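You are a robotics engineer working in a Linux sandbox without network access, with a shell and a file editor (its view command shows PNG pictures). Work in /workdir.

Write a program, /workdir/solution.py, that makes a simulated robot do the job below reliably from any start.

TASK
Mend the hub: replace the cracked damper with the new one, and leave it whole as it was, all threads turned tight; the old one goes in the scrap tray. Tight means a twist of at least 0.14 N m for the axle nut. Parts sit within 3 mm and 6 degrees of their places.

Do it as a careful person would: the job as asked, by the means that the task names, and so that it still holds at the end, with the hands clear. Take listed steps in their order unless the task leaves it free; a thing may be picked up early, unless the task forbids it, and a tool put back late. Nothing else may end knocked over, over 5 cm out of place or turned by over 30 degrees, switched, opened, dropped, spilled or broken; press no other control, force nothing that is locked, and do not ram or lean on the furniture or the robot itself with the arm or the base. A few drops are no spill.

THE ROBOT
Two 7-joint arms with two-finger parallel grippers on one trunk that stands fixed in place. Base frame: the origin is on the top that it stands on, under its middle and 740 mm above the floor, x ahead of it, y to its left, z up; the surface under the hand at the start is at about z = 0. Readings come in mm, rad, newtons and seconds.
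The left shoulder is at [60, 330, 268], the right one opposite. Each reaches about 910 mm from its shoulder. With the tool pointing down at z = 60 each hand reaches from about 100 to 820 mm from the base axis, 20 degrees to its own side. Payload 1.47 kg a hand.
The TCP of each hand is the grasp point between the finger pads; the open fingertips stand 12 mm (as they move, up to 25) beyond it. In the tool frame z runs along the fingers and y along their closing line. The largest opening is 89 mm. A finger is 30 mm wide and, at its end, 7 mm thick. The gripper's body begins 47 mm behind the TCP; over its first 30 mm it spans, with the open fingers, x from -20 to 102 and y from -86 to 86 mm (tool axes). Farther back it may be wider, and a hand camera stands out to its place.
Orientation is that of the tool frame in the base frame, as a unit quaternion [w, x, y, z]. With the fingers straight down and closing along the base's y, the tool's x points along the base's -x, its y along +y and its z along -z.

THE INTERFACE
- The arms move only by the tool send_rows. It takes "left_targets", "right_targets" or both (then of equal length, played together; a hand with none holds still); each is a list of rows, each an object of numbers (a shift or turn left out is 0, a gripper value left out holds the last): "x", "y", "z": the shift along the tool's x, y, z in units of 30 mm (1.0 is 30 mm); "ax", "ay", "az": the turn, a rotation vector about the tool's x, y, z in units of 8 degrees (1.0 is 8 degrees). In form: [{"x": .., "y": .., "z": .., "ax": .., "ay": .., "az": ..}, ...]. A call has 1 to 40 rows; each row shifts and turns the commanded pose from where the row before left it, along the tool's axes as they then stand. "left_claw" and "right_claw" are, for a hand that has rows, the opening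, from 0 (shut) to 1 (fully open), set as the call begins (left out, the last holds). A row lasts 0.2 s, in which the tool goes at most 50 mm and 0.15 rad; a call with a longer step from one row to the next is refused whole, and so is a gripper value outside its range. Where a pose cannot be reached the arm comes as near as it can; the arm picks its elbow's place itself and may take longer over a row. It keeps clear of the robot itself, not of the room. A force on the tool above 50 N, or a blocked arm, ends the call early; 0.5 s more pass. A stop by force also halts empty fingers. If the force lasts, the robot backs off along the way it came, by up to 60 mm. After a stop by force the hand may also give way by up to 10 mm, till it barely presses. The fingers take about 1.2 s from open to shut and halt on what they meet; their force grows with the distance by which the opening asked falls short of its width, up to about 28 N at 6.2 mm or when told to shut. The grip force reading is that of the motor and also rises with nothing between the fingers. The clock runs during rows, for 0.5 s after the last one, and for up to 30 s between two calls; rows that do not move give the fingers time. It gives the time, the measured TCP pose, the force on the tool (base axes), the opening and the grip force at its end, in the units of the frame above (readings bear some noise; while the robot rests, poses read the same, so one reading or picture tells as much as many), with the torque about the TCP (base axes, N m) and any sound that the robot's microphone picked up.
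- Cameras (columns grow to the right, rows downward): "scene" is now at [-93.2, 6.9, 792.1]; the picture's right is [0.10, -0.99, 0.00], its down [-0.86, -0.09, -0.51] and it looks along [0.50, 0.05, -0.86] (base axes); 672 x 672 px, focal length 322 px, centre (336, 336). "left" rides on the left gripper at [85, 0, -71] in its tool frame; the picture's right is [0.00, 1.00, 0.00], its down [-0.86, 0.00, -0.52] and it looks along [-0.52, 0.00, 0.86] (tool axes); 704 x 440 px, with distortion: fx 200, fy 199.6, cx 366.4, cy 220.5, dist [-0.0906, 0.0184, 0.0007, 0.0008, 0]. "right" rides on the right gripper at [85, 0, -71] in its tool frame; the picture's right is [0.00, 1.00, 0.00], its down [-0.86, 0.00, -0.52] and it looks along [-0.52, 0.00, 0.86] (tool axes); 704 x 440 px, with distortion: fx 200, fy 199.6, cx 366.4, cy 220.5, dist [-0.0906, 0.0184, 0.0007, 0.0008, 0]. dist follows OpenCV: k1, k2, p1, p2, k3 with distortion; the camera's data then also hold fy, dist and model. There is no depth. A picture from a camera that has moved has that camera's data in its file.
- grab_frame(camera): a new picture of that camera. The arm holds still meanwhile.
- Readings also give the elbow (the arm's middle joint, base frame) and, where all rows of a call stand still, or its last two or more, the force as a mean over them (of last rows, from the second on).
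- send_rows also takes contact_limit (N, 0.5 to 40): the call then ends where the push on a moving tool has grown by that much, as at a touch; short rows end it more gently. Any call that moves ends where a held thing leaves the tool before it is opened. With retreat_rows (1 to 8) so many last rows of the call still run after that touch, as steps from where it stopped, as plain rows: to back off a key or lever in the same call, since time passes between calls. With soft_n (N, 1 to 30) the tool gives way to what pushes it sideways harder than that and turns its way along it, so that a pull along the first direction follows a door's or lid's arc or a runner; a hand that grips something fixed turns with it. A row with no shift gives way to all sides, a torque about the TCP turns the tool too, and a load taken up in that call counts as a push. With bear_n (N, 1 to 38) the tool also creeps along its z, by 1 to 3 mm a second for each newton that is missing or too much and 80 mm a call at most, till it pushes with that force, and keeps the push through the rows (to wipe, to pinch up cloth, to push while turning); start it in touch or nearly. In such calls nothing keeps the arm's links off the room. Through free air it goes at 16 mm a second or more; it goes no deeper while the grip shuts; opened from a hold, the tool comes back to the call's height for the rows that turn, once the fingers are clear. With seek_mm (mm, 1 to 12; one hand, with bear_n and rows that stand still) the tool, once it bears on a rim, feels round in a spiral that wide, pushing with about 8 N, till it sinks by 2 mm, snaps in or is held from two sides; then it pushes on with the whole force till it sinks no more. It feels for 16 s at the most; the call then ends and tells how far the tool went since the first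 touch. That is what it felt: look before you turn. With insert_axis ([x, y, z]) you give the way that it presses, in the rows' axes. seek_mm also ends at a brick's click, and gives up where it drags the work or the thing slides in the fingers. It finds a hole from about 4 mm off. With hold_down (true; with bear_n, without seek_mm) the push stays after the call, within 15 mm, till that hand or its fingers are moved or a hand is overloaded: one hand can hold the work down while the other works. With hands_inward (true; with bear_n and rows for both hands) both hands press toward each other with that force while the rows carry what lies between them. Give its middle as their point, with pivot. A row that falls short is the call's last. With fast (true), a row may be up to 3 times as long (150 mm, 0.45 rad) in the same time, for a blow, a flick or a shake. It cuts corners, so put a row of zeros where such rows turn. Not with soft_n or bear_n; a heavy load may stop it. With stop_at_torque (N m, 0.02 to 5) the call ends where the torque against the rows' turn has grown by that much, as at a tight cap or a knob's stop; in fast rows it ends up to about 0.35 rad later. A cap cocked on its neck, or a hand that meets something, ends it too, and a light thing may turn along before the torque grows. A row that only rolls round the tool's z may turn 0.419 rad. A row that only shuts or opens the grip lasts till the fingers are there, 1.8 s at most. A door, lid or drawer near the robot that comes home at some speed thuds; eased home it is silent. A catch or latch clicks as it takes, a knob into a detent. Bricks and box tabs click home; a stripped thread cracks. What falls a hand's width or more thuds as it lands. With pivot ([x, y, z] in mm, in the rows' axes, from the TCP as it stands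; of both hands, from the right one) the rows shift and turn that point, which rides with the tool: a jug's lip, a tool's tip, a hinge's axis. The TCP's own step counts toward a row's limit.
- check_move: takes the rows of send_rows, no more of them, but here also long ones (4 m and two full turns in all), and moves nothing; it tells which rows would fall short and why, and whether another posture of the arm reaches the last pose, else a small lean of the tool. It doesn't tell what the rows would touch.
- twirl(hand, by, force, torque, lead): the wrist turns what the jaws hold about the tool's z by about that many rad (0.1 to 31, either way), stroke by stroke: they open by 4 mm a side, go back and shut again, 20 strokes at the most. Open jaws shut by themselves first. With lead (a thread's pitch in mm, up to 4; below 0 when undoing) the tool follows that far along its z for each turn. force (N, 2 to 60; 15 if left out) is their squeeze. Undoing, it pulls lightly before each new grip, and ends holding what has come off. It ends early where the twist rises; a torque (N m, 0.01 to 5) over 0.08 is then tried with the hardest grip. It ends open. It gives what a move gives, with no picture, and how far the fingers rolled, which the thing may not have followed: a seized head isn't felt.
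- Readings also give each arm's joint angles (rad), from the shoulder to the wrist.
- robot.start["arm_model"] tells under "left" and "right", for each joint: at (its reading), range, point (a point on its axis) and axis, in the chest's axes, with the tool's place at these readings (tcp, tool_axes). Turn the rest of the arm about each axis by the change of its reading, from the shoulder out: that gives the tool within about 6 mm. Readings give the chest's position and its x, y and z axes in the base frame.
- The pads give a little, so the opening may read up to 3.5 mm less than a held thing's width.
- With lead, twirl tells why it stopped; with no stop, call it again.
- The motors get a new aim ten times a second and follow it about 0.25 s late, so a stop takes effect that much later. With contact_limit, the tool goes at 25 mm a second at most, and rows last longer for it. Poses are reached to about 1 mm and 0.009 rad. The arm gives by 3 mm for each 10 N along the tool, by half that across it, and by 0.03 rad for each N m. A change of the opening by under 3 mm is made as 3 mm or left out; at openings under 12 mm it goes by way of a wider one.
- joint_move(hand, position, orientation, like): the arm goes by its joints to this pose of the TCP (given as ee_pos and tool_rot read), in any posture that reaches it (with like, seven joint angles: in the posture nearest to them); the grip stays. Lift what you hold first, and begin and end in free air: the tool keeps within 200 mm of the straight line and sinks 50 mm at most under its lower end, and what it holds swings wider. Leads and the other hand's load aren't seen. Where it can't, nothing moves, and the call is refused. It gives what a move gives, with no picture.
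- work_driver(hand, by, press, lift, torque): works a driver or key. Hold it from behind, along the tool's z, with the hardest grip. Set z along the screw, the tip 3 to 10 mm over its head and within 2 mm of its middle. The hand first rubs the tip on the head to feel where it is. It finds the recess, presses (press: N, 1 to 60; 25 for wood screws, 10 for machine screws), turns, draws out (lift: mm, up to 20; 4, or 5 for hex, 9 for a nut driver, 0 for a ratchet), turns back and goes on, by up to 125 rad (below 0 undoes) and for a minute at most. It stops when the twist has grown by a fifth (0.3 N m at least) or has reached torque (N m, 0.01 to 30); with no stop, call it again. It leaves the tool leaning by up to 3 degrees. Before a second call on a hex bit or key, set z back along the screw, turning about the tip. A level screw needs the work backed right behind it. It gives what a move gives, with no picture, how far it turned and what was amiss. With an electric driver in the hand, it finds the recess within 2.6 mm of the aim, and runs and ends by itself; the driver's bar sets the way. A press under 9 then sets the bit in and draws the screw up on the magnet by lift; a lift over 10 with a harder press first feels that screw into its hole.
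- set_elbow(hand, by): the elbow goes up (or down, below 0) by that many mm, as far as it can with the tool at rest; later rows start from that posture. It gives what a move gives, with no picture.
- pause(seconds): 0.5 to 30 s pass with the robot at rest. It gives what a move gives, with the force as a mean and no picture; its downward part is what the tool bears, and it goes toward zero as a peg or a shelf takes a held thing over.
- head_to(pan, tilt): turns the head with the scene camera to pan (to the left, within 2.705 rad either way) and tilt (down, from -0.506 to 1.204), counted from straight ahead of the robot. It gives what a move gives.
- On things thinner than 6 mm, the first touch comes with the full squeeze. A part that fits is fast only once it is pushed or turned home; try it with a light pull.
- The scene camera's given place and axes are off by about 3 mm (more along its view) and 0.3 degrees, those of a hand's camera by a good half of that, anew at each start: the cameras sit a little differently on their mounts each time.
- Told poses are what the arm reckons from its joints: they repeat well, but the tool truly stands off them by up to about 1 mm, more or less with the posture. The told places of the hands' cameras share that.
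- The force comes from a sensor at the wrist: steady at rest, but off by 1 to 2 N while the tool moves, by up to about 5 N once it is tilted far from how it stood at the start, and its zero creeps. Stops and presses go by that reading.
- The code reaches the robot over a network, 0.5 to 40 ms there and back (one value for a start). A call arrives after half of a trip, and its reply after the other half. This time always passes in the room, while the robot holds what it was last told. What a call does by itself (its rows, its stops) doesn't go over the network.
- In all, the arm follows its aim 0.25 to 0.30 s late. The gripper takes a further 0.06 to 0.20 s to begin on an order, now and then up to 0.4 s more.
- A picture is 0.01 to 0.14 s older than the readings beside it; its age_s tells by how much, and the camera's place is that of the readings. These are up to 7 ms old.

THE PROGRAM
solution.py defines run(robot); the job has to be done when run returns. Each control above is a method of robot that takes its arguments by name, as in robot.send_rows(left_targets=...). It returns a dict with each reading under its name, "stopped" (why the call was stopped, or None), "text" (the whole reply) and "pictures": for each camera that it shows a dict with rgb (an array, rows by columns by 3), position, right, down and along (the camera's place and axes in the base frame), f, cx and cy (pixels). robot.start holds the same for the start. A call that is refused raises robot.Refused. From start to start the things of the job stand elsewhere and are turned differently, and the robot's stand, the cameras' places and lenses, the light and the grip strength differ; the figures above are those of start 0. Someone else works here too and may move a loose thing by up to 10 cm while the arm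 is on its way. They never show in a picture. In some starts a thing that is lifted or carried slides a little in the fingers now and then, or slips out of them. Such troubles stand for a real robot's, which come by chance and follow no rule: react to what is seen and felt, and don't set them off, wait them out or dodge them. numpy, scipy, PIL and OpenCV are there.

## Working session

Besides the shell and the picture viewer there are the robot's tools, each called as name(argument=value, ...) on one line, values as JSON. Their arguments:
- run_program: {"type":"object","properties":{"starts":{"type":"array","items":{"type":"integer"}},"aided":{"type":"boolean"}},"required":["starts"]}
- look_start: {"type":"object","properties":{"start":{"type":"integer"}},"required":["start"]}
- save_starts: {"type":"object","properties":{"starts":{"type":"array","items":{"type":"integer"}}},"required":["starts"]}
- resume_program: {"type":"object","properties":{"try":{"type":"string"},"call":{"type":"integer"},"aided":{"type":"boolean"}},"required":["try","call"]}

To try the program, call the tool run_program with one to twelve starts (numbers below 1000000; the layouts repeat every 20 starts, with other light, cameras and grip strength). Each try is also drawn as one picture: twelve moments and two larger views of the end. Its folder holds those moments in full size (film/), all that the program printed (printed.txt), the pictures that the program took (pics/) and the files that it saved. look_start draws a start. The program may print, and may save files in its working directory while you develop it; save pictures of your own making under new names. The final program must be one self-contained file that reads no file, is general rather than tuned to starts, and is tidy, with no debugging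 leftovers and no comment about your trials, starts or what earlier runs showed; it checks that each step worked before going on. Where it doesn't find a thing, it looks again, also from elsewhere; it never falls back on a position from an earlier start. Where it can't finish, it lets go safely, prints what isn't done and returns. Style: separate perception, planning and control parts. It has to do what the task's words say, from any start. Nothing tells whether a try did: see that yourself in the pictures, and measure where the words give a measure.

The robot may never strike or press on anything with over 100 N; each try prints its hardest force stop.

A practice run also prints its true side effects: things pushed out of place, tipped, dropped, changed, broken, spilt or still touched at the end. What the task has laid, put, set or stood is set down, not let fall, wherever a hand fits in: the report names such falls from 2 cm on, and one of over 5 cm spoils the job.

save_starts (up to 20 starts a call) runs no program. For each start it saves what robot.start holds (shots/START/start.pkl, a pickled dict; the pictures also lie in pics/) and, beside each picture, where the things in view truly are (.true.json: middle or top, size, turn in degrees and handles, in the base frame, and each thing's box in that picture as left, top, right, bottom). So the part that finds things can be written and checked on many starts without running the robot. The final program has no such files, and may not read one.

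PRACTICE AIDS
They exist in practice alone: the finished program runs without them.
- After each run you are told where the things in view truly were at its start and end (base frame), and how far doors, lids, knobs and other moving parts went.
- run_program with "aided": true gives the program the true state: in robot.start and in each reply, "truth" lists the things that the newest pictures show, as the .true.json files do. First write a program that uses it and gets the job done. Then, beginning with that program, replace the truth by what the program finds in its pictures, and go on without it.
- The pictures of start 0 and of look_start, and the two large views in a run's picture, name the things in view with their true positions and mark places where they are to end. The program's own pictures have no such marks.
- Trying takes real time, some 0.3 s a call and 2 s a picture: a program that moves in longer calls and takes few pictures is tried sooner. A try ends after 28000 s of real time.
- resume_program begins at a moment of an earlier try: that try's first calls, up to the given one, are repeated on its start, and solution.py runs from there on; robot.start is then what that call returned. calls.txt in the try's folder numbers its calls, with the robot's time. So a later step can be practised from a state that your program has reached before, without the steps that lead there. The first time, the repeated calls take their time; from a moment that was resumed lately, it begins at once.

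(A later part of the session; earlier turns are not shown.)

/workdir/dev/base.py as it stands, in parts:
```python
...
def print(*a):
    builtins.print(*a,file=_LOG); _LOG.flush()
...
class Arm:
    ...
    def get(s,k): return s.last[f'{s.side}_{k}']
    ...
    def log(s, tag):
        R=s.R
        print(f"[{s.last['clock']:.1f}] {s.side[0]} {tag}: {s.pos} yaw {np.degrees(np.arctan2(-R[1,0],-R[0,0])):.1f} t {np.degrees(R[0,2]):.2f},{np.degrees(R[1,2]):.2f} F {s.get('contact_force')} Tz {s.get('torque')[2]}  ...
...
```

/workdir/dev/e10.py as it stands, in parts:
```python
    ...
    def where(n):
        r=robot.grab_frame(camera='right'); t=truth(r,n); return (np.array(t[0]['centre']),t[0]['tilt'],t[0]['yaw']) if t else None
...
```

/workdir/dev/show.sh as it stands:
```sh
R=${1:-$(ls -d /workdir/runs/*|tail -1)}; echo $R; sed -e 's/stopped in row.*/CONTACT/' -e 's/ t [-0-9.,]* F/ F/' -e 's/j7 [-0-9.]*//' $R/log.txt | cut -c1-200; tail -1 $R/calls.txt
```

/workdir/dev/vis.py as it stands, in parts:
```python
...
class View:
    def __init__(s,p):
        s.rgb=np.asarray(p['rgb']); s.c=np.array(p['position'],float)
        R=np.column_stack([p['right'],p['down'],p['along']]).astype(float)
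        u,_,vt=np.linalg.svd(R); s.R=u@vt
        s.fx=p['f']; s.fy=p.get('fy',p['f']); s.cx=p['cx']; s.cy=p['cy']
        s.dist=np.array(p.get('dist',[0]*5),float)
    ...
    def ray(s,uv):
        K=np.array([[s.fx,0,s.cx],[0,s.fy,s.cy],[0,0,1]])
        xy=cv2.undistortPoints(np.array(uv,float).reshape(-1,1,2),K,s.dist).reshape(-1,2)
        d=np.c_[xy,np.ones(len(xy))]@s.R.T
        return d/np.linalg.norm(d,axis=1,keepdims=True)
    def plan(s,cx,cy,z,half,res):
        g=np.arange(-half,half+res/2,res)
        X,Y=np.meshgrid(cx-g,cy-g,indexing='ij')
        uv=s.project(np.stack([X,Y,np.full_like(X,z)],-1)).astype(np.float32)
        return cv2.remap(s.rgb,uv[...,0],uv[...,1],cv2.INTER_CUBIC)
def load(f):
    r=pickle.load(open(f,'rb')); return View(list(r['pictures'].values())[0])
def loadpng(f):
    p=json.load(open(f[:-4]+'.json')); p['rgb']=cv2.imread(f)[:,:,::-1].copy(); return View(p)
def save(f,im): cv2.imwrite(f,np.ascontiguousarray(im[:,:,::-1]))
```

resume_program(try="009_start0", call=295, aided=true)

```text
start 0: the program ran to its end; ended at 820 s after 110 calls; force stops 0; side effects: none; picture: runs/010_start0/film.png
truly, at the start (base frame, mm): damper middle [343.0, 78.0, 24.0], turned -132.0 degrees; sprocket carrier middle [284.0, -105.0, 119.0], turned -90.0 degrees; axle collar middle [284.0, -105.0, 156.0], turned -90.0 degrees; axle washer middle [284.0, -105.0, 166.0], turned -90.0 degrees; axle nut middle [284.0, -105.0, 174.0], turned -90.0 degrees; scrap tray top [372.0, 225.0, 16.0], turned -90.0 degrees; scrap tray middle [372.0, 225.0, 26.0], turned -90.0 degrees; wheel hub middle [284.0, -105.0, 98.0], turned -90.0 degrees; hub board middle [352.0, -105.0, 10.0], turned -90.0 degrees; blue work t-shirt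 middle [318.0, 443.0, 43.0], its own corners (two of the hem, then the upper outer ends) [[434.0, 409.0, 2.0], [364.0, 551.0, 2.0], [314.0, 521.0, 9.0], [343.0, 401.0, 1.0]], the middle of its top edge [251.0, 547.0, 5.0], 12% lying open
truly, at the end (base frame, mm): damper middle [255.0, -134.0, 100.0], turned -135.0 degrees; damper middle [313.0, -134.0, 100.0], turned -45.0 degrees; damper middle [313.0, -76.0, 100.0], turned 46.0 degrees; damper middle [255.0, -76.0, 100.0], turned 136.0 degrees; sprocket carrier middle [285.0, -105.0, 119.0], turned -90.0 degrees; axle collar middle [284.0, -106.0, 156.0], turned -91.0 degrees; axle washer middle [352.0, -199.0, 13.0], turned -98.0 degrees; axle nut middle [284.0, -105.0, 171.0], turned -12.0 degrees; cracked damper middle [372.0, 249.0, 28.0], turned -91.0 degrees; scrap tray top [372.0, 225.0, 16.0], turned -90.0 degrees; wheel hub middle [284.0, -105.0, 98.0], turned -90.0 degrees; hub board middle [352.0, -105.0, 10.0], turned -90.0 degrees; blue work t-shirt middle [318.0, 443.0, 43.0], its own corners (two of the hem, then the upper outer ends) [[434.0, 409.0, 2.0], [364.0, 551.0, 2.0], [314.0, 521.0, 9.0], [343.0, 401.0, 1.0]], the middle of its top edge [251.0, 547.0, 5.0], 12% lying open; scrap tray middle [372.0, 225.0, 26.0], turned -90.0 degrees; hub leaflet middle [642.0, -336.0, 133.0], turned -91.0 degrees
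```

```bash
cd /workdir; sh dev/show.sh | sed -e 's/np.float64//g' -e 's/array//g'
```

```text
/workdir/runs/010_start0
0 0 0 touch 36.6 ((37.2), 2.2, 27.9, 28.2) 
   low ((([ 434., -204.,   24.]), 1, -90.0), ([ 434.4, -204.2,   48.4]), 27.9) 
   high ((([ 434., -204.,  176.]), 1, -90.0), ([ 434.1, -204.6,  199.9]), 27.9) None
1 -1 0 touch 36.3 ((37.1), 4.9, 27.9, 28.0) 
   low ((([ 434., -205.,   24.]), 1, -90.0), ([ 434.1, -204.8,   48. ]), 27.9) 
   high ((([ 434., -205.,  177.]), 1, -90.0), ([ 433.8, -204.7,  200.5]), 27.9) None
2 0.7 0 touch 36.4 ((38.9), 1.0, 0.0, 23.1) 
   low ((([ 435., -256.,   13.]), 180, 89.0), ([ 435. , -255. ,   45.7]), 0.0) 
   high ((([ 435., -256.,   13.]), 180, 89.0), ([ 434.7, -256.2,  200.5]), 0.0) None
3 0 0.27 touch 36.4 ((37.1), 3.2, 27.9, 13.1) 
   low ((([ 434., -256.,   24.]), 180, 89.0), ([ 434.2, -255.8,   47.9]), 27.9) 
   high ((([ 433., -256.,  177.]), 180, 89.0), ([ 433.9, -256.4,  200.5]), 27.9) None
4 0 0 touch 36.6 ((38.8), 1.3, 0.0, 21.9) 
   low ((([ 435., -211.,   13.]), 180, 84.0), ([ 434.1, -205.2,   44.3]), 0.0) 
   high ((([ 435., -211.,   13.]), 180, 84.0), ([ 433.4, -204.7,  200.6]), 0.0) None
5 1.3 0 touch 36.5 ((38.8), 3.6, 0.0, 21.9) 
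   low ((([ 435., -215.,   13.]), 180, 80.0), ([ 434.8, -210.7,   45.2]), 0.0) 
   high ((([ 435., -215.,   13.]), 180, 80.0), ([ 434.8, -211.1,  200.8]), 0.0) None
6 -1 0 touch 36.4 ((37.1), 5.5, 27.6, 28.0) 
   low ((([ 434., -215.,   25.]), 180, 80.0), ([ 434.5, -215.4,   48.5]), 27.6) 
   high ((([ 434., -216.,  177.]), 180, 80.0), ([ 434.2, -215.7,  200.3]), 27.6) None
7 0 0 touch 36.4 ((37.4), 3.9, 27.6, 27.8) 
   low ((([ 433., -207.,   24.]), 180, 80.0), ([ 433.5, -206.7,   48.3]), 27.6) 
   high ((([ 433., -206.,  176.]), 180, 80.0), ([ 432.6, -206.7,  200.3]), 27.6) None
[605.1] r move [ 284 -105  186]: [ 284.  -104.6  208.4] yaw -0.0 F [0.6, -1.2, 0.7] Tz 0.01 w 0.0 g 22.7  CONTACT
[606.5] r claw 0.45: [ 284.  -104.6  208.3] yaw -0.0 F [0.5, -0.7, -0.1] Tz 0.01 w 40.1 g 0.0   
     T axle washer [352.0, -199.0, 13.0] -98.0 0 [28.0, 28.0, 2.0]
[615.1] r claw 0: [ 433.  -136.    39.6] yaw -60.0 F [0.7, -0.6, 0.2] Tz 0.02 w 19.2 g 27.8   
[622.9] r move [ 284 -105  190]: [ 284.4 -105.2  202.4] yaw -0.2 F [0.7, -0.5, 0.5] Tz 0.0 w 19.2 g 28.2  CONTACT
[686.9] r twirl: [ 284.1 -105.   199.1] yaw -131.7 F [0.6, -0.7, 0.1] Tz 0.0 w 29.3 g 0.0   ['fingers rolled: 17.994', 'strokes: 7']
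None
     T axle nut [284.0, -105.0, 178.0] 48.0 0 [22.0, 19.0, 13.0]
[750.6] r twirl: [ 284.5 -104.7  196.6] yaw 96.5 F [0.4, -0.8, 0.3] Tz 0.0 w 29.3 g 0.2   ['fingers rolled: 17.994', 'strokes: 7']
None
     T axle nut [284.0, -105.0, 174.0] 97.0 0 [22.0, 19.0, 13.0]
[819.5] r twirl: [ 285.1 -104.3  193.6] yaw -131.4 F [0.6, -0.7, 0.7] Tz -0.01 w 29.3 g 0.0  the twist at the wrist rose to the torque asked for ['fingers rolled: 14.242', 'strokes: 7', 'stopped: the 
the twist at the wrist rose to the torque asked for
     T axle nut [284.0, -105.0, 171.0] -12.0 0 [22.0, 19.0, 13.0]
405 819.6 s grab_frame
```

```bash
cd /workdir; cat > dev/t2.py <<'E'
import sys; sys.path.insert(0,'dev')
from vis import *
V=[load(f'runs/002_start0/a{i}.pkl') for i in range(3)]
def score(V,z,mask,c=(284,-105),half=125):
    I=[cv2.GaussianBlur(np.log(v.plan(*c,z,half,0.5).mean(2)+20),(0,0),1.2) for v in V]
    G=[np.stack([cv2.Sobel(i,-1,1,0),cv2.Sobel(i,-1,0,1)],-1)[mask].ravel() for i in I]
    G=[g/np.linalg.norm(g) for g in G]
    return np.mean([G[i]@G[j] for i in range(len(V)) for j in range(i)])
g=np.arange(-125,125.1,0.5); X,Y=np.meshgrid(-g,-g,indexing='ij'); r=np.hypot(X,Y)
for name,m,zs in [('teeth',(r>66)&(r<78),(110,140)),('bolt',(np.hypot(abs(X)-30,abs(Y)-30)<8),(115,145)),('boss',(r>16)&(r<26)&(X<5),(135,160)),('block',(abs(X+80)<6)&(abs(abs(Y)-78)<8),(12,50))]:
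    zs=np.arange(*zs,0.5); sc=np.array([score(V,z,m) for z in zs]); o=np.argsort(-sc)[:3]
    print(name,zs[o],sc[o].round(2))
b=load('runs/002_start0/b0.pkl'); pc=load('runs/005_start0/p_carrier.pkl')
ims=[V[0].plan(284,-105,129,85,0.25),b.plan(310,-440,19,85,0.25)]
for im in ims:
    for k in range(-80,81,10):
        p=int((85+k)/0.25); im[p,::6]=(255,0,0); im[::6,p]=(255,0,0)
save('pics/m.png',np.hstack(ims))
# wall / table outline from the scene picture
s=loadpng('shots/0/pics/000_scene.png')
for uv in [(578,263),(657,420),(200,235),(515,528),(400,303),(548,303)]:
    d=s.ray([uv])[0]; print(uv,(s.c-d*s.c[2]/d[2]).round())
E
python3 dev/t2.py
```

```text
teeth [136.5 137.  136. ] [0.29 0.29 0.28]
bolt [136.  136.5 135.5] [0.57 0.57 0.57]
boss [147.  146.5 147.5] [0.84 0.84 0.84]
block [43.  42.5 42. ] [0.51 0.51 0.51]
(578, 263) [ 731. -707.    0.]
(657, 420) [ 214. -759.   -0.]
(200, 235) [728. 571.   0.]
(515, 528) [ -58. -369.    0.]
(400, 303) [ 506. -125.    0.]
(548, 303) [ 553. -572.    0.]
```

View /workdir/pics/m.png

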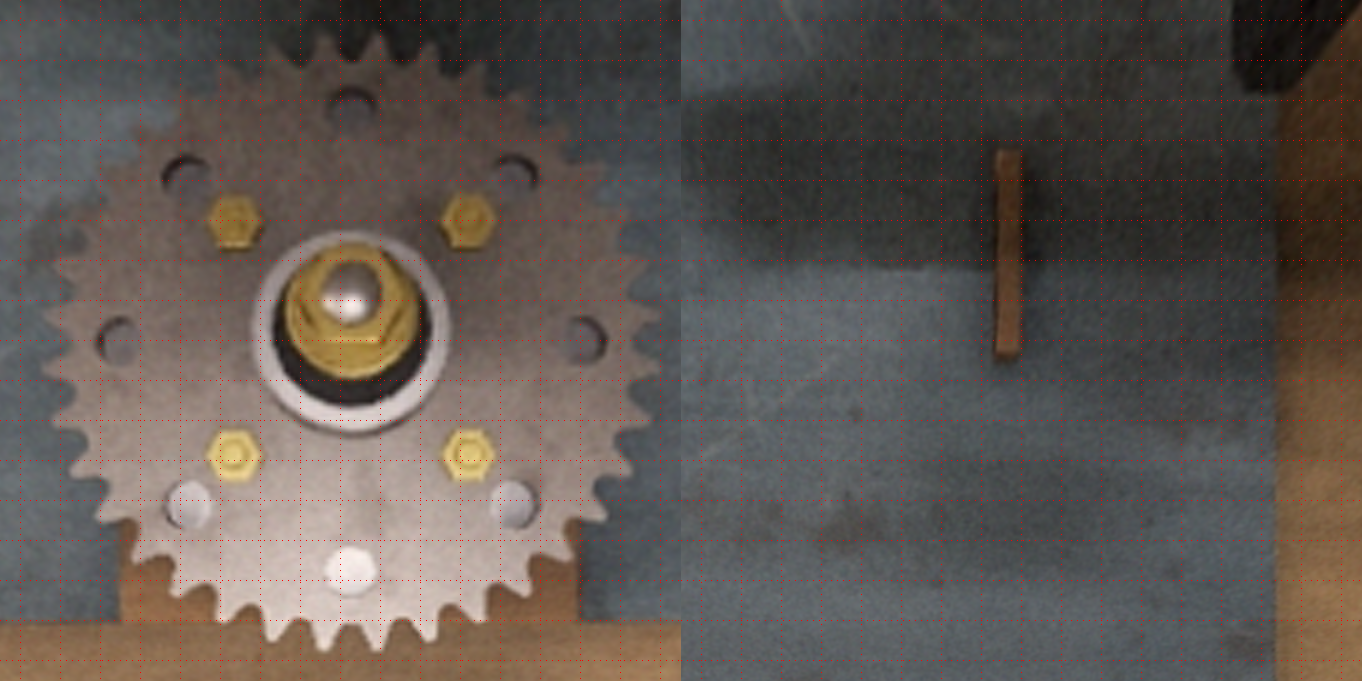

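```bash
mkdir -p /workdir/src; cd /workdir; cat > src/10_geometry.py <<'E'
"""Mend the hub: take it apart, swap the cracked damper for the new one, and build it up again.

Lengths are in mm and forces in N. Angles are in degrees unless a name says otherwise.
A pose is a 4 x 4 matrix. The file has four parts: models, perception, planning and control.
"""
import math
from dataclasses import dataclass, field

import cv2
import numpy as np
from scipy.spatial import ConvexHull
from scipy.spatial.transform import Rotation


# ======================================================================================
# Models: frames, and the shapes of the parts
# ======================================================================================

def turn(axis, degrees):
    pose = np.eye(4)
    pose[:3, :3] = Rotation.from_euler(axis, degrees, degrees=True).as_matrix()
    return pose


def shift(x=0.0, y=0.0, z=0.0):
    pose = np.eye(4)
    pose[:3, 3] = x, y, z
    return pose


def upright(x, y, z, yaw=0.0):
    return shift(x, y, z) @ turn("z", yaw)


def small_move(step):
    """The pose made of a shift step[:3] and a rotation vector step[3:]."""
    pose = shift(*step[:3])
    pose[:3, :3] = cv2.Rodrigues(np.radians(np.asarray(step[3:], float)))[0]
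    return pose


def apply(pose, points):
    return np.asarray(points, float) @ pose[:3, :3].T + pose[:3, 3]


def inverse(pose):
    return np.linalg.inv(pose)


def heading(pose):
    return math.degrees(math.atan2(pose[1, 0], pose[0, 0]))


def tilt(pose):
    return math.degrees(math.acos(np.clip(pose[2, 2], -1.0, 1.0)))


def wrap(angle, period=360.0):
    return (angle + period / 2) % period - period / 2


def apart(a, b):
    """The level distance between two poses."""
    return float(np.linalg.norm(a[:2, 3] - b[:2, 3]))


def ring(radius, z, count=32, centre=(0.0, 0.0), phase=0.0):
    angles = np.radians(phase) + np.arange(count) * 2 * np.pi / count
    return np.c_[centre[0] + radius * np.cos(angles), centre[1] + radius * np.sin(angles), np.full(count, z)]


def prism(radius, low, high, **options):
    return np.vstack([ring(radius, low, **options), ring(radius, high, **options)])


def block(xs, ys, zs):
    return np.array([(x, y, z) for x in xs for y in ys for z in zs], float)


class Shape:
    """A rigid thing as convex solids, with closed outlines marked on its level faces.

    Edges are kept as sample points with their direction and the normals of the two faces
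    that meet there. Plain solids hide edges but show none of their own.
    """

    def __init__(self, solids=(), marks=(), plain=(), spacing=1.5):
        self.hulls = [ConvexHull(points) for points in [*solids, *plain]]
        self.planes = [np.unique(hull.equations.round(5), axis=0) for hull in self.hulls]
        self.corners = np.vstack([hull.points for hull in self.hulls])
        edges = []
        for hull in self.hulls[:len(solids)]:
            normals = hull.equations[:, :3]
            for face, neighbours in enumerate(hull.neighbors):
                for k, other in enumerate(neighbours):
                    if other > face and normals[face] @ normals[other] < 0.9999:
                        a, b = hull.points[np.delete(hull.simplices[face], k)]
                        edges.append((a, b, normals[face], normals[other], normals[face] @ normals[other] < 0.8))
        for outline, facing in marks:
            normal = np.array([0.0, 0.0, facing])
            edges += [(a, b, normal, normal, True) for a, b in zip(outline, np.roll(outline, -1, axis=0))]
        samples = []
        for a, b, first, second, sharp in edges:
            length = np.linalg.norm(b - a)
            count = max(1, round(length / spacing))
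            samples += [[*(a + (b - a) * (i + 0.5) / count), *((b - a) / length), *first, *second, sharp]
                        for i in range(count)]
        samples = np.array(samples, float).reshape(-1, 13)
        self.points, self.tangents, self.first, self.second = np.split(samples[:, :12], 4, axis=1)
        self.sharp = samples[:, 12] > 0

    def hides(self, eye, points, margin):
        """Which points lie behind this shape, grown by margin, as seen from eye (all in its frame)."""
        hidden = np.zeros(len(points), bool)
        for planes in self.planes:
            outside = planes[:, :3] @ eye + planes[:, 3] - margin
            slope = (points - eye) @ planes[:, :3].T
            slope[np.abs(slope) < 1e-9] = 1e-9
            crossing = -outside / slope
            enter = np.where(slope < 0, crossing, 0.0).max(axis=1)
            leave = np.where(slope > 0, crossing, 1.0).min(axis=1)
            hidden |= enter < leave
        return hidden

    def edges(self, pose, eye, screens=()):
        """The points and directions (own frame) of the edges seen from eye past (shape, pose) screens."""
        local_eye = apply(inverse(pose), eye)
        sight = local_eye - self.points
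        first, second = (sight * self.first).sum(1) > 0, (sight * self.second).sum(1) > 0
        keep = np.flatnonzero((first != second) | (first & self.sharp))
        keep = keep[~self.hides(local_eye, self.points[keep], -0.25)]
        for shape, place in screens:
            into = inverse(place)
            keep = keep[~shape.hides(apply(into, eye), apply(into @ pose, self.points[keep]), 0.8)]
        return self.points[keep], self.tangents[keep]
E
cat > dev/shapes0.py <<'E'
def nut_shape(af=19,h=13,fr=12.3,fh=2.0,bore=6.0):
    return Shape([prism(af/2/math.cos(math.pi/6),fh,h,count=6),prism(fr,0,fh)],[(ring(bore,h,20),1),(ring(bore,0,20),-1)],spacing=1.2)
def washer_shape(r=14,h=2.5,bore=6.5):
    return Shape([prism(r,0,h,count=48)],[(ring(bore,h,24),1),(ring(bore,0,24),-1)],spacing=1.2)
def collar_shape(r=11,h=18,bore=6.5):
    return Shape([prism(r,0,h,count=40)],[(ring(bore,h,24),1),(ring(bore,0,24),-1)],spacing=1.2)
def carrier_shape(top=40,tip=77,root=71,rb=23.5,r1=18.3,r2=11,bore=6.3,hr=57,hs=5.8,br=41,bs=6.5,bh=4.5,tw=1.0,rw=1.5):
    pts=[]
    for k in range(36):
        for a,r in ((-rw,root),(rw,root),(5-tw,tip),(5+tw,tip)):
            t=math.radians(10*k+a); pts.append((r*math.cos(t),r*math.sin(t),top))
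    at=lambda r,a:(r*math.cos(math.radians(a)),r*math.sin(math.radians(a)))
    marks=[(np.array(pts),1)]+[(ring(r,55,n),1) for r,n in ((r1,48),(r2,32),(bore,20))]+[(ring(hs,top,12,at(hr,a)),1) for a in range(0,360,45)]
    return Shape([prism(rb,top,55,count=64)]+[prism(bs,top,top+bh,count=6,centre=at(br,a)) for a in (45,135,225,315)],marks,[prism(root,top-5,top)],spacing=2.5)
def damper_shape(ro=57.5,gap=6.5,ri=26,slot=2.8,b0=33,b1=50,taper=5,inset=1.5,bz=17):
    def half(ro,gap,ri,slot,z,s):
        a0=math.asin(slot/ro); a1=math.pi/4-math.asin(gap/ro); ai=math.pi/4-math.asin(gap/ri)
        P=[(ro*math.cos(a),ro*math.sin(a)) for a in np.linspace(a0,a1,5)]+[(ri*math.cos(ai),ri*math.sin(ai)),(math.sqrt(ri*ri-slot*slot),slot)]
        return [(u-40,s*v,z) for u,v in P]
    S=[np.array(half(ro,gap,ri,slot,24,s)+half(ro,gap,ri,slot,taper,s)+half(ro-inset,gap+inset,ri+inset,slot+inset*0.3,0,s)) for s in (1,-1)]
    return Shape(S+[block((b0-40,b1-40),(-slot-1,slot+1),(bz,24.01))],spacing=1.5)
E
cat > src/30_vision.py <<'E'


# ======================================================================================
# Perception
# ======================================================================================

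class View:
    """A picture with its camera, and the edge strength in it by direction."""

    def __init__(self, picture, screens=()):
        self.rgb = np.asarray(picture["rgb"])[:, :, :3].astype(np.float32)
        left, _, right = np.linalg.svd(np.column_stack([picture[k] for k in ("right", "down", "along")]))
        self.told = shift(*picture["position"])
        self.told[:3, :3] = left @ right
        self.pose = self.told
        self.focal = np.array([picture["f"], picture.get("fy", picture["f"])], float)
        self.middle = np.array([picture["cx"], picture["cy"]], float) - 0.5
        self.distortion = np.array(picture.get("dist", np.zeros(5)), float)
        self.screens = list(screens)
        self.tone = cv2.GaussianBlur(np.sqrt(self.rgb + 4.0), (0, 0), 0.7)
        self.tensor = self._edge_tensor(self.tone)
        self.grain = float(np.median(self.tensor[..., 0]))

    @staticmethod
    def _edge_tensor(tone):
        across, down = (cv2.Scharr(tone, -1, dx, 1 - dx) / 32 for dx in (1, 0))
        xx, yy, xy = (across * across).sum(2), (down * down).sum(2), (across * down).sum(2)
        return np.dstack([xx + yy, xx - yy, 2 * xy])

    @property
    def eye(self):
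        return self.pose[:3, 3]

    def project(self, points, pose=None):
        pose = self.pose if pose is None else pose
        seen = (np.asarray(points, float) - pose[:3, 3]) @ pose[:3, :3]
        depth = np.maximum(seen[..., 2], 1e-3)
        x, y = np.clip(seen[..., 0] / depth, -4, 4), np.clip(seen[..., 1] / depth, -4, 4)
        k1, k2, p1, p2, k3 = self.distortion
        r2 = x * x + y * y
        gain = 1 + r2 * (k1 + r2 * (k2 + r2 * k3))
        bent = np.stack([x * gain + 2 * p1 * x * y + p2 * (r2 + 2 * x * x),
                         y * gain + p1 * (r2 + 2 * y * y) + 2 * p2 * x * y], axis=-1)
        return bent * self.focal + self.middle

    def rays(self, pixels):
        bent = ((np.asarray(pixels, float).reshape(-1, 1, 2) - self.middle) / self.focal)
        flat = cv2.undistortPointsIter(bent, np.eye(3), self.distortion, None, None, (1, 30, 0)).reshape(-1, 2)
        return np.c_[flat, np.ones(len(flat))] @ self.pose[:3, :3].T

    def inside(self, pixels, border=3):
        height, width = self.rgb.shape[:2]
        return ((pixels > border) & (pixels < (width - 1 - border, height - 1 - border))).all(axis=-1)

    def outline(self, shape, pose, screens=()):
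        """The visible edge points of a shape (own frame), their pixels and their normals in the picture."""
        points, tangents = shape.edges(pose, self.eye, [*self.screens, *screens])
        pixels = self.project(apply(pose, points))
        along = self.project(apply(pose, points + 0.2 * tangents)) - pixels
        length = np.linalg.norm(along, axis=1)
        keep = self.inside(pixels) & (length > 0.3 * np.median(length) if len(length) else True)
        normals = along[keep, ::-1] * (1, -1) / length[keep, None]
        return points[keep], pixels[keep], normals


def sample(image, pixels):
    """Bilinear samples of an image at a rows x columns x 2 array of pixels."""
    pixels = pixels.astype(np.float32)
    return cv2.remap(image, pixels[..., 0], pixels[..., 1], cv2.INTER_LINEAR)


def agreement(view, pixels, normals, tensor=None):
    """From -1 to 1: how clearly an edge with the given normal runs through each pixel."""
    total, even, odd = np.moveaxis(sample(view.tensor if tensor is None else tensor, pixels), -1, 0)
    nx, ny = normals[..., 0], normals[..., 1]
    return (even * (nx * nx - ny * ny) + odd * 2 * nx * ny) / (total + 4 * view.grain + 0.01)


def match(view, shape, pose, screens=()):
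    """How well a shape at a pose explains the picture's edges; 0 where too little of it is in view."""
    _, pixels, normals = view.outline(shape, pose, screens)
    return float(agreement(view, pixels[None], normals).mean()) if len(pixels) > 15 else 0.0


def nearest_edges(view, pixels, normals, reach):
    """For each pixel the distance along its normal to the likeliest edge, and a weight for it."""
    steps = np.linspace(-reach - 1, reach + 1, 41)
    line = pixels[:, None] + normals[:, None] * steps[None, :, None]
    total, even, odd = np.moveaxis(sample(view.tensor, line), -1, 0)
    nx, ny = normals[:, :1], normals[:, 1:]
    strength = np.sqrt(np.maximum(total + even * (nx * nx - ny * ny) + odd * 2 * nx * ny, 0) / 2)
    peak = np.zeros_like(strength)
    peak[:, 1:-1] = (strength[:, 1:-1] >= strength[:, :-2]) & (strength[:, 1:-1] > strength[:, 2:])
    merit = peak * np.maximum(agreement(view, line, normals[:, None]), 0) * np.sqrt(strength)
    best = (merit * np.exp(-(steps / reach) ** 2)).argmax(axis=1)
    crest = np.maximum(strength - 0.6 * strength[np.arange(len(best)), best, None], 0)
    crest *= np.abs(steps - steps[best, None]) < 1.3
    distance = (crest * steps).sum(1) / (crest.sum(1) + 1e-9)
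    found = pixels + normals * distance[:, None]
    weight = np.maximum(agreement(view, found[None], normals)[0], 0) * (merit.max(axis=1) > 0)
    return distance, weight


def refine(scene, spread, reaches=(4.0, 3.0, 2.0, 1.5, 1.5)):
    """Fit numbers, each expected within its spread of 0, so that the scene's edges meet the pictures'.

    scene(numbers) lists (view, camera pose, shape, shape pose, screens). Returns the numbers.
    """
    spread = np.asarray(spread, float)
    numbers = np.zeros(len(spread))
    for reach in reaches:
        ties = []
        for view, camera, shape, pose, screens in scene(numbers):
            view.pose = camera
            points, pixels, normals = view.outline(shape, pose, screens)
            distance, weight = nearest_edges(view, pixels, normals, reach) if len(points) else (np.zeros(0),) * 2
            ties.append((points, normals, (pixels * normals).sum(1) + distance, weight))

        def misses(trial):
            return np.concatenate([(view.project(apply(pose, points), camera) * normals).sum(1) - goal
                                   for (view, camera, _, pose, _), (points, normals, goal, _)
                                   in zip(scene(trial), ties)])

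        trust = np.concatenate([tie[3] for tie in ties])
        miss = misses(numbers)
        slopes = np.column_stack([(misses(numbers + 0.01 * unit) - miss) / 0.01 for unit in np.eye(len(spread))])
        step = np.zeros(len(spread))
        for _ in range(4):
            weight = trust / (1 + ((miss + slopes @ step) / (0.35 * reach)) ** 2)
            step = -np.linalg.solve(slopes.T @ (slopes * weight[:, None]) + np.diag(spread ** -2.0),
                                    slopes.T @ (miss * weight) + numbers / spread ** 2)
        numbers = numbers + step
    return numbers
E
cat > dev/pv.py <<'E'
import pickle, json, sys, glob
for f in ('src/10_geometry.py','dev/shapes0.py','src/30_vision.py'): exec(open('/workdir/'+f).read())
np.set_printoptions(precision=2,suppress=True,linewidth=160)
def load(f):
    r=pickle.load(open('/workdir/runs/'+f+'.pkl','rb')); return View(list(r['pictures'].values())[0])
def draw(view,items,size=50,zoom=6):
    c=view.project(apply(items[0][1],items[0][0].corners.mean(0))).round().astype(int)
    M=np.array([[zoom,0,(size-c[0])*zoom],[0,zoom,(size-c[1])*zoom]],float)
    im=cv2.warpAffine(view.rgb,M,(2*size*zoom,2*size*zoom),flags=cv2.INTER_CUBIC)
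    im=(255*np.clip(im/ max(60,np.percentile(im,99)),0,1)**0.75).astype(np.uint8)
    for it in items:
        for p in view.outline(*it)[1]:
            cv2.circle(im,tuple(int(v) for v in np.round(M[:,:2]@p+M[:,2])),1,(255,0,255),-1)
    return im
def grid(ims,cols,out='/workdir/pics/m.png',size=None):
    size=size or ims[0].shape[0]
    ims=[cv2.resize(i,(size,size),interpolation=cv2.INTER_AREA) for i in ims]
    ims+= [np.zeros_like(ims[0])]*(-len(ims)%cols)
    cv2.imwrite(out,np.vstack([np.hstack(ims[i:i+cols]) for i in range(0,len(ims),cols)])[:,:,::-1])
E
cat > dev/t3.py <<'E'
exec(open('/workdir/dev/pv.py').read())
V=[load(f'002_start0/a{i}') for i in range(5)]+[load('004_start0/'+n) for n in('v_carrier','v_carrier2')]
P=dict(top=40,tip=77,root=71,rb=23.5,r1=18.3,r2=11,hr=57,hs=5.8,br=41,bs=6.5,bh=4.5,tw=1.0,rw=1.5)
hub=upright(284,-105,92); stack=[(Shape(plain=[prism(14,147,168),prism(11,147,185)]),upright(284,-105,0))]
def calib(S,x0=None):
    def scene(x):
        return [(v,shift(*x[10+3*i:13+3*i])@v.told@small_move(x[:6]),S,hub@upright(*x[6:10]),stack) for i,v in enumerate(V)]
    x=refine(scene,[2,2,2,.2,.2,.2,5,5,.5,2]+[.1]*3*len(V)); return x,scene(x)
x,sc=calib(carrier_shape(**P)); print(x[:10]); print(x[10:].reshape(-1,3))
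for it in range(3):
    for k in P:
        st=0.25 if k not in('tw','rw') else 0.15
        def f(val):
            S=carrier_shape(**{**P,k:val}); return sum(agreement(v,*(lambda o:(o[1][None],o[2]))(v.outline(S,p,stack))).mean() for v,c,_,p,_ in sc)/len(sc)
        vals=P[k]+st*np.arange(-3,4); s=[f(v) for v in vals]; P[k]=round(float(vals[np.argmax(s)]),2)
    x,sc=calib(carrier_shape(**P)); print(P,max(s),x[:10])
print(x[10:].reshape(-1,3))
grid([draw(v,[(S,p,stack)],100,4) for v,c,S,p,_ in (sc[0],sc[6])],2)
E
time python3 dev/t3.py
```

```text
[ 1.11 -0.27 -1.98 -0.13  0.25  0.2  -0.38  0.43 -0.11  0.  ]
[[ 0.06  0.02  0.06]
 [ 0.05  0.03  0.04]
 [ 0.04 -0.04  0.02]
 [-0.04 -0.05 -0.04]
 [-0.05  0.04 -0.04]
 [-0.07 -0.01 -0.02]
 [ 0.01  0.01 -0.01]]
{'top': 40.25, 'tip': 76.75, 'root': 70.25, 'rb': 24.0, 'r1': 18.8, 'r2': 10.25, 'hr': 57.75, 'hs': 6.55, 'br': 41.0, 'bs': 6.25, 'bh': 5.0, 'tw': 0.7, 'rw': 1.5} 0.6393697802152178 [ 0.93 -0.49 -1.54 -0.19  0.27  0.2  -0.35  0.33 -0.09  0.01]
{'top': 40.25, 'tip': 76.5, 'root': 70.0, 'rb': 24.0, 'r1': 18.8, 'r2': 9.5, 'hr': 58.0, 'hs': 6.55, 'br': 41.0, 'bs': 6.25, 'bh': 4.75, 'tw': 0.7, 'rw': 1.5} 0.642344059595693 [ 0.95 -0.45 -1.21 -0.17  0.26  0.2  -0.35  0.33 -0.07  0.  ]
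{'top': 40.0, 'tip': 76.5, 'root': 69.75, 'rb': 24.0, 'r1': 18.8, 'r2': 8.75, 'hr': 57.75, 'hs': 6.55, 'br': 41.0, 'bs': 6.25, 'bh': 4.75, 'tw': 0.7, 'rw': 1.5} 0.6419034426798111 [ 0.95 -0.47 -0.69 -0.14  0.26  0.2  -0.35  0.32 -0.04  0.  ]
[[ 0.04  0.02  0.02]
 [ 0.05  0.04  0.06]
 [ 0.06 -0.06  0.03]
 [-0.03 -0.05 -0.06]
 [-0.05  0.03 -0.03]
 [-0.12  0.   -0.04]
 [ 0.04  0.03  0.02]]
real	0m11.455s
user	0m12.579s
sys	0m0.247s
```

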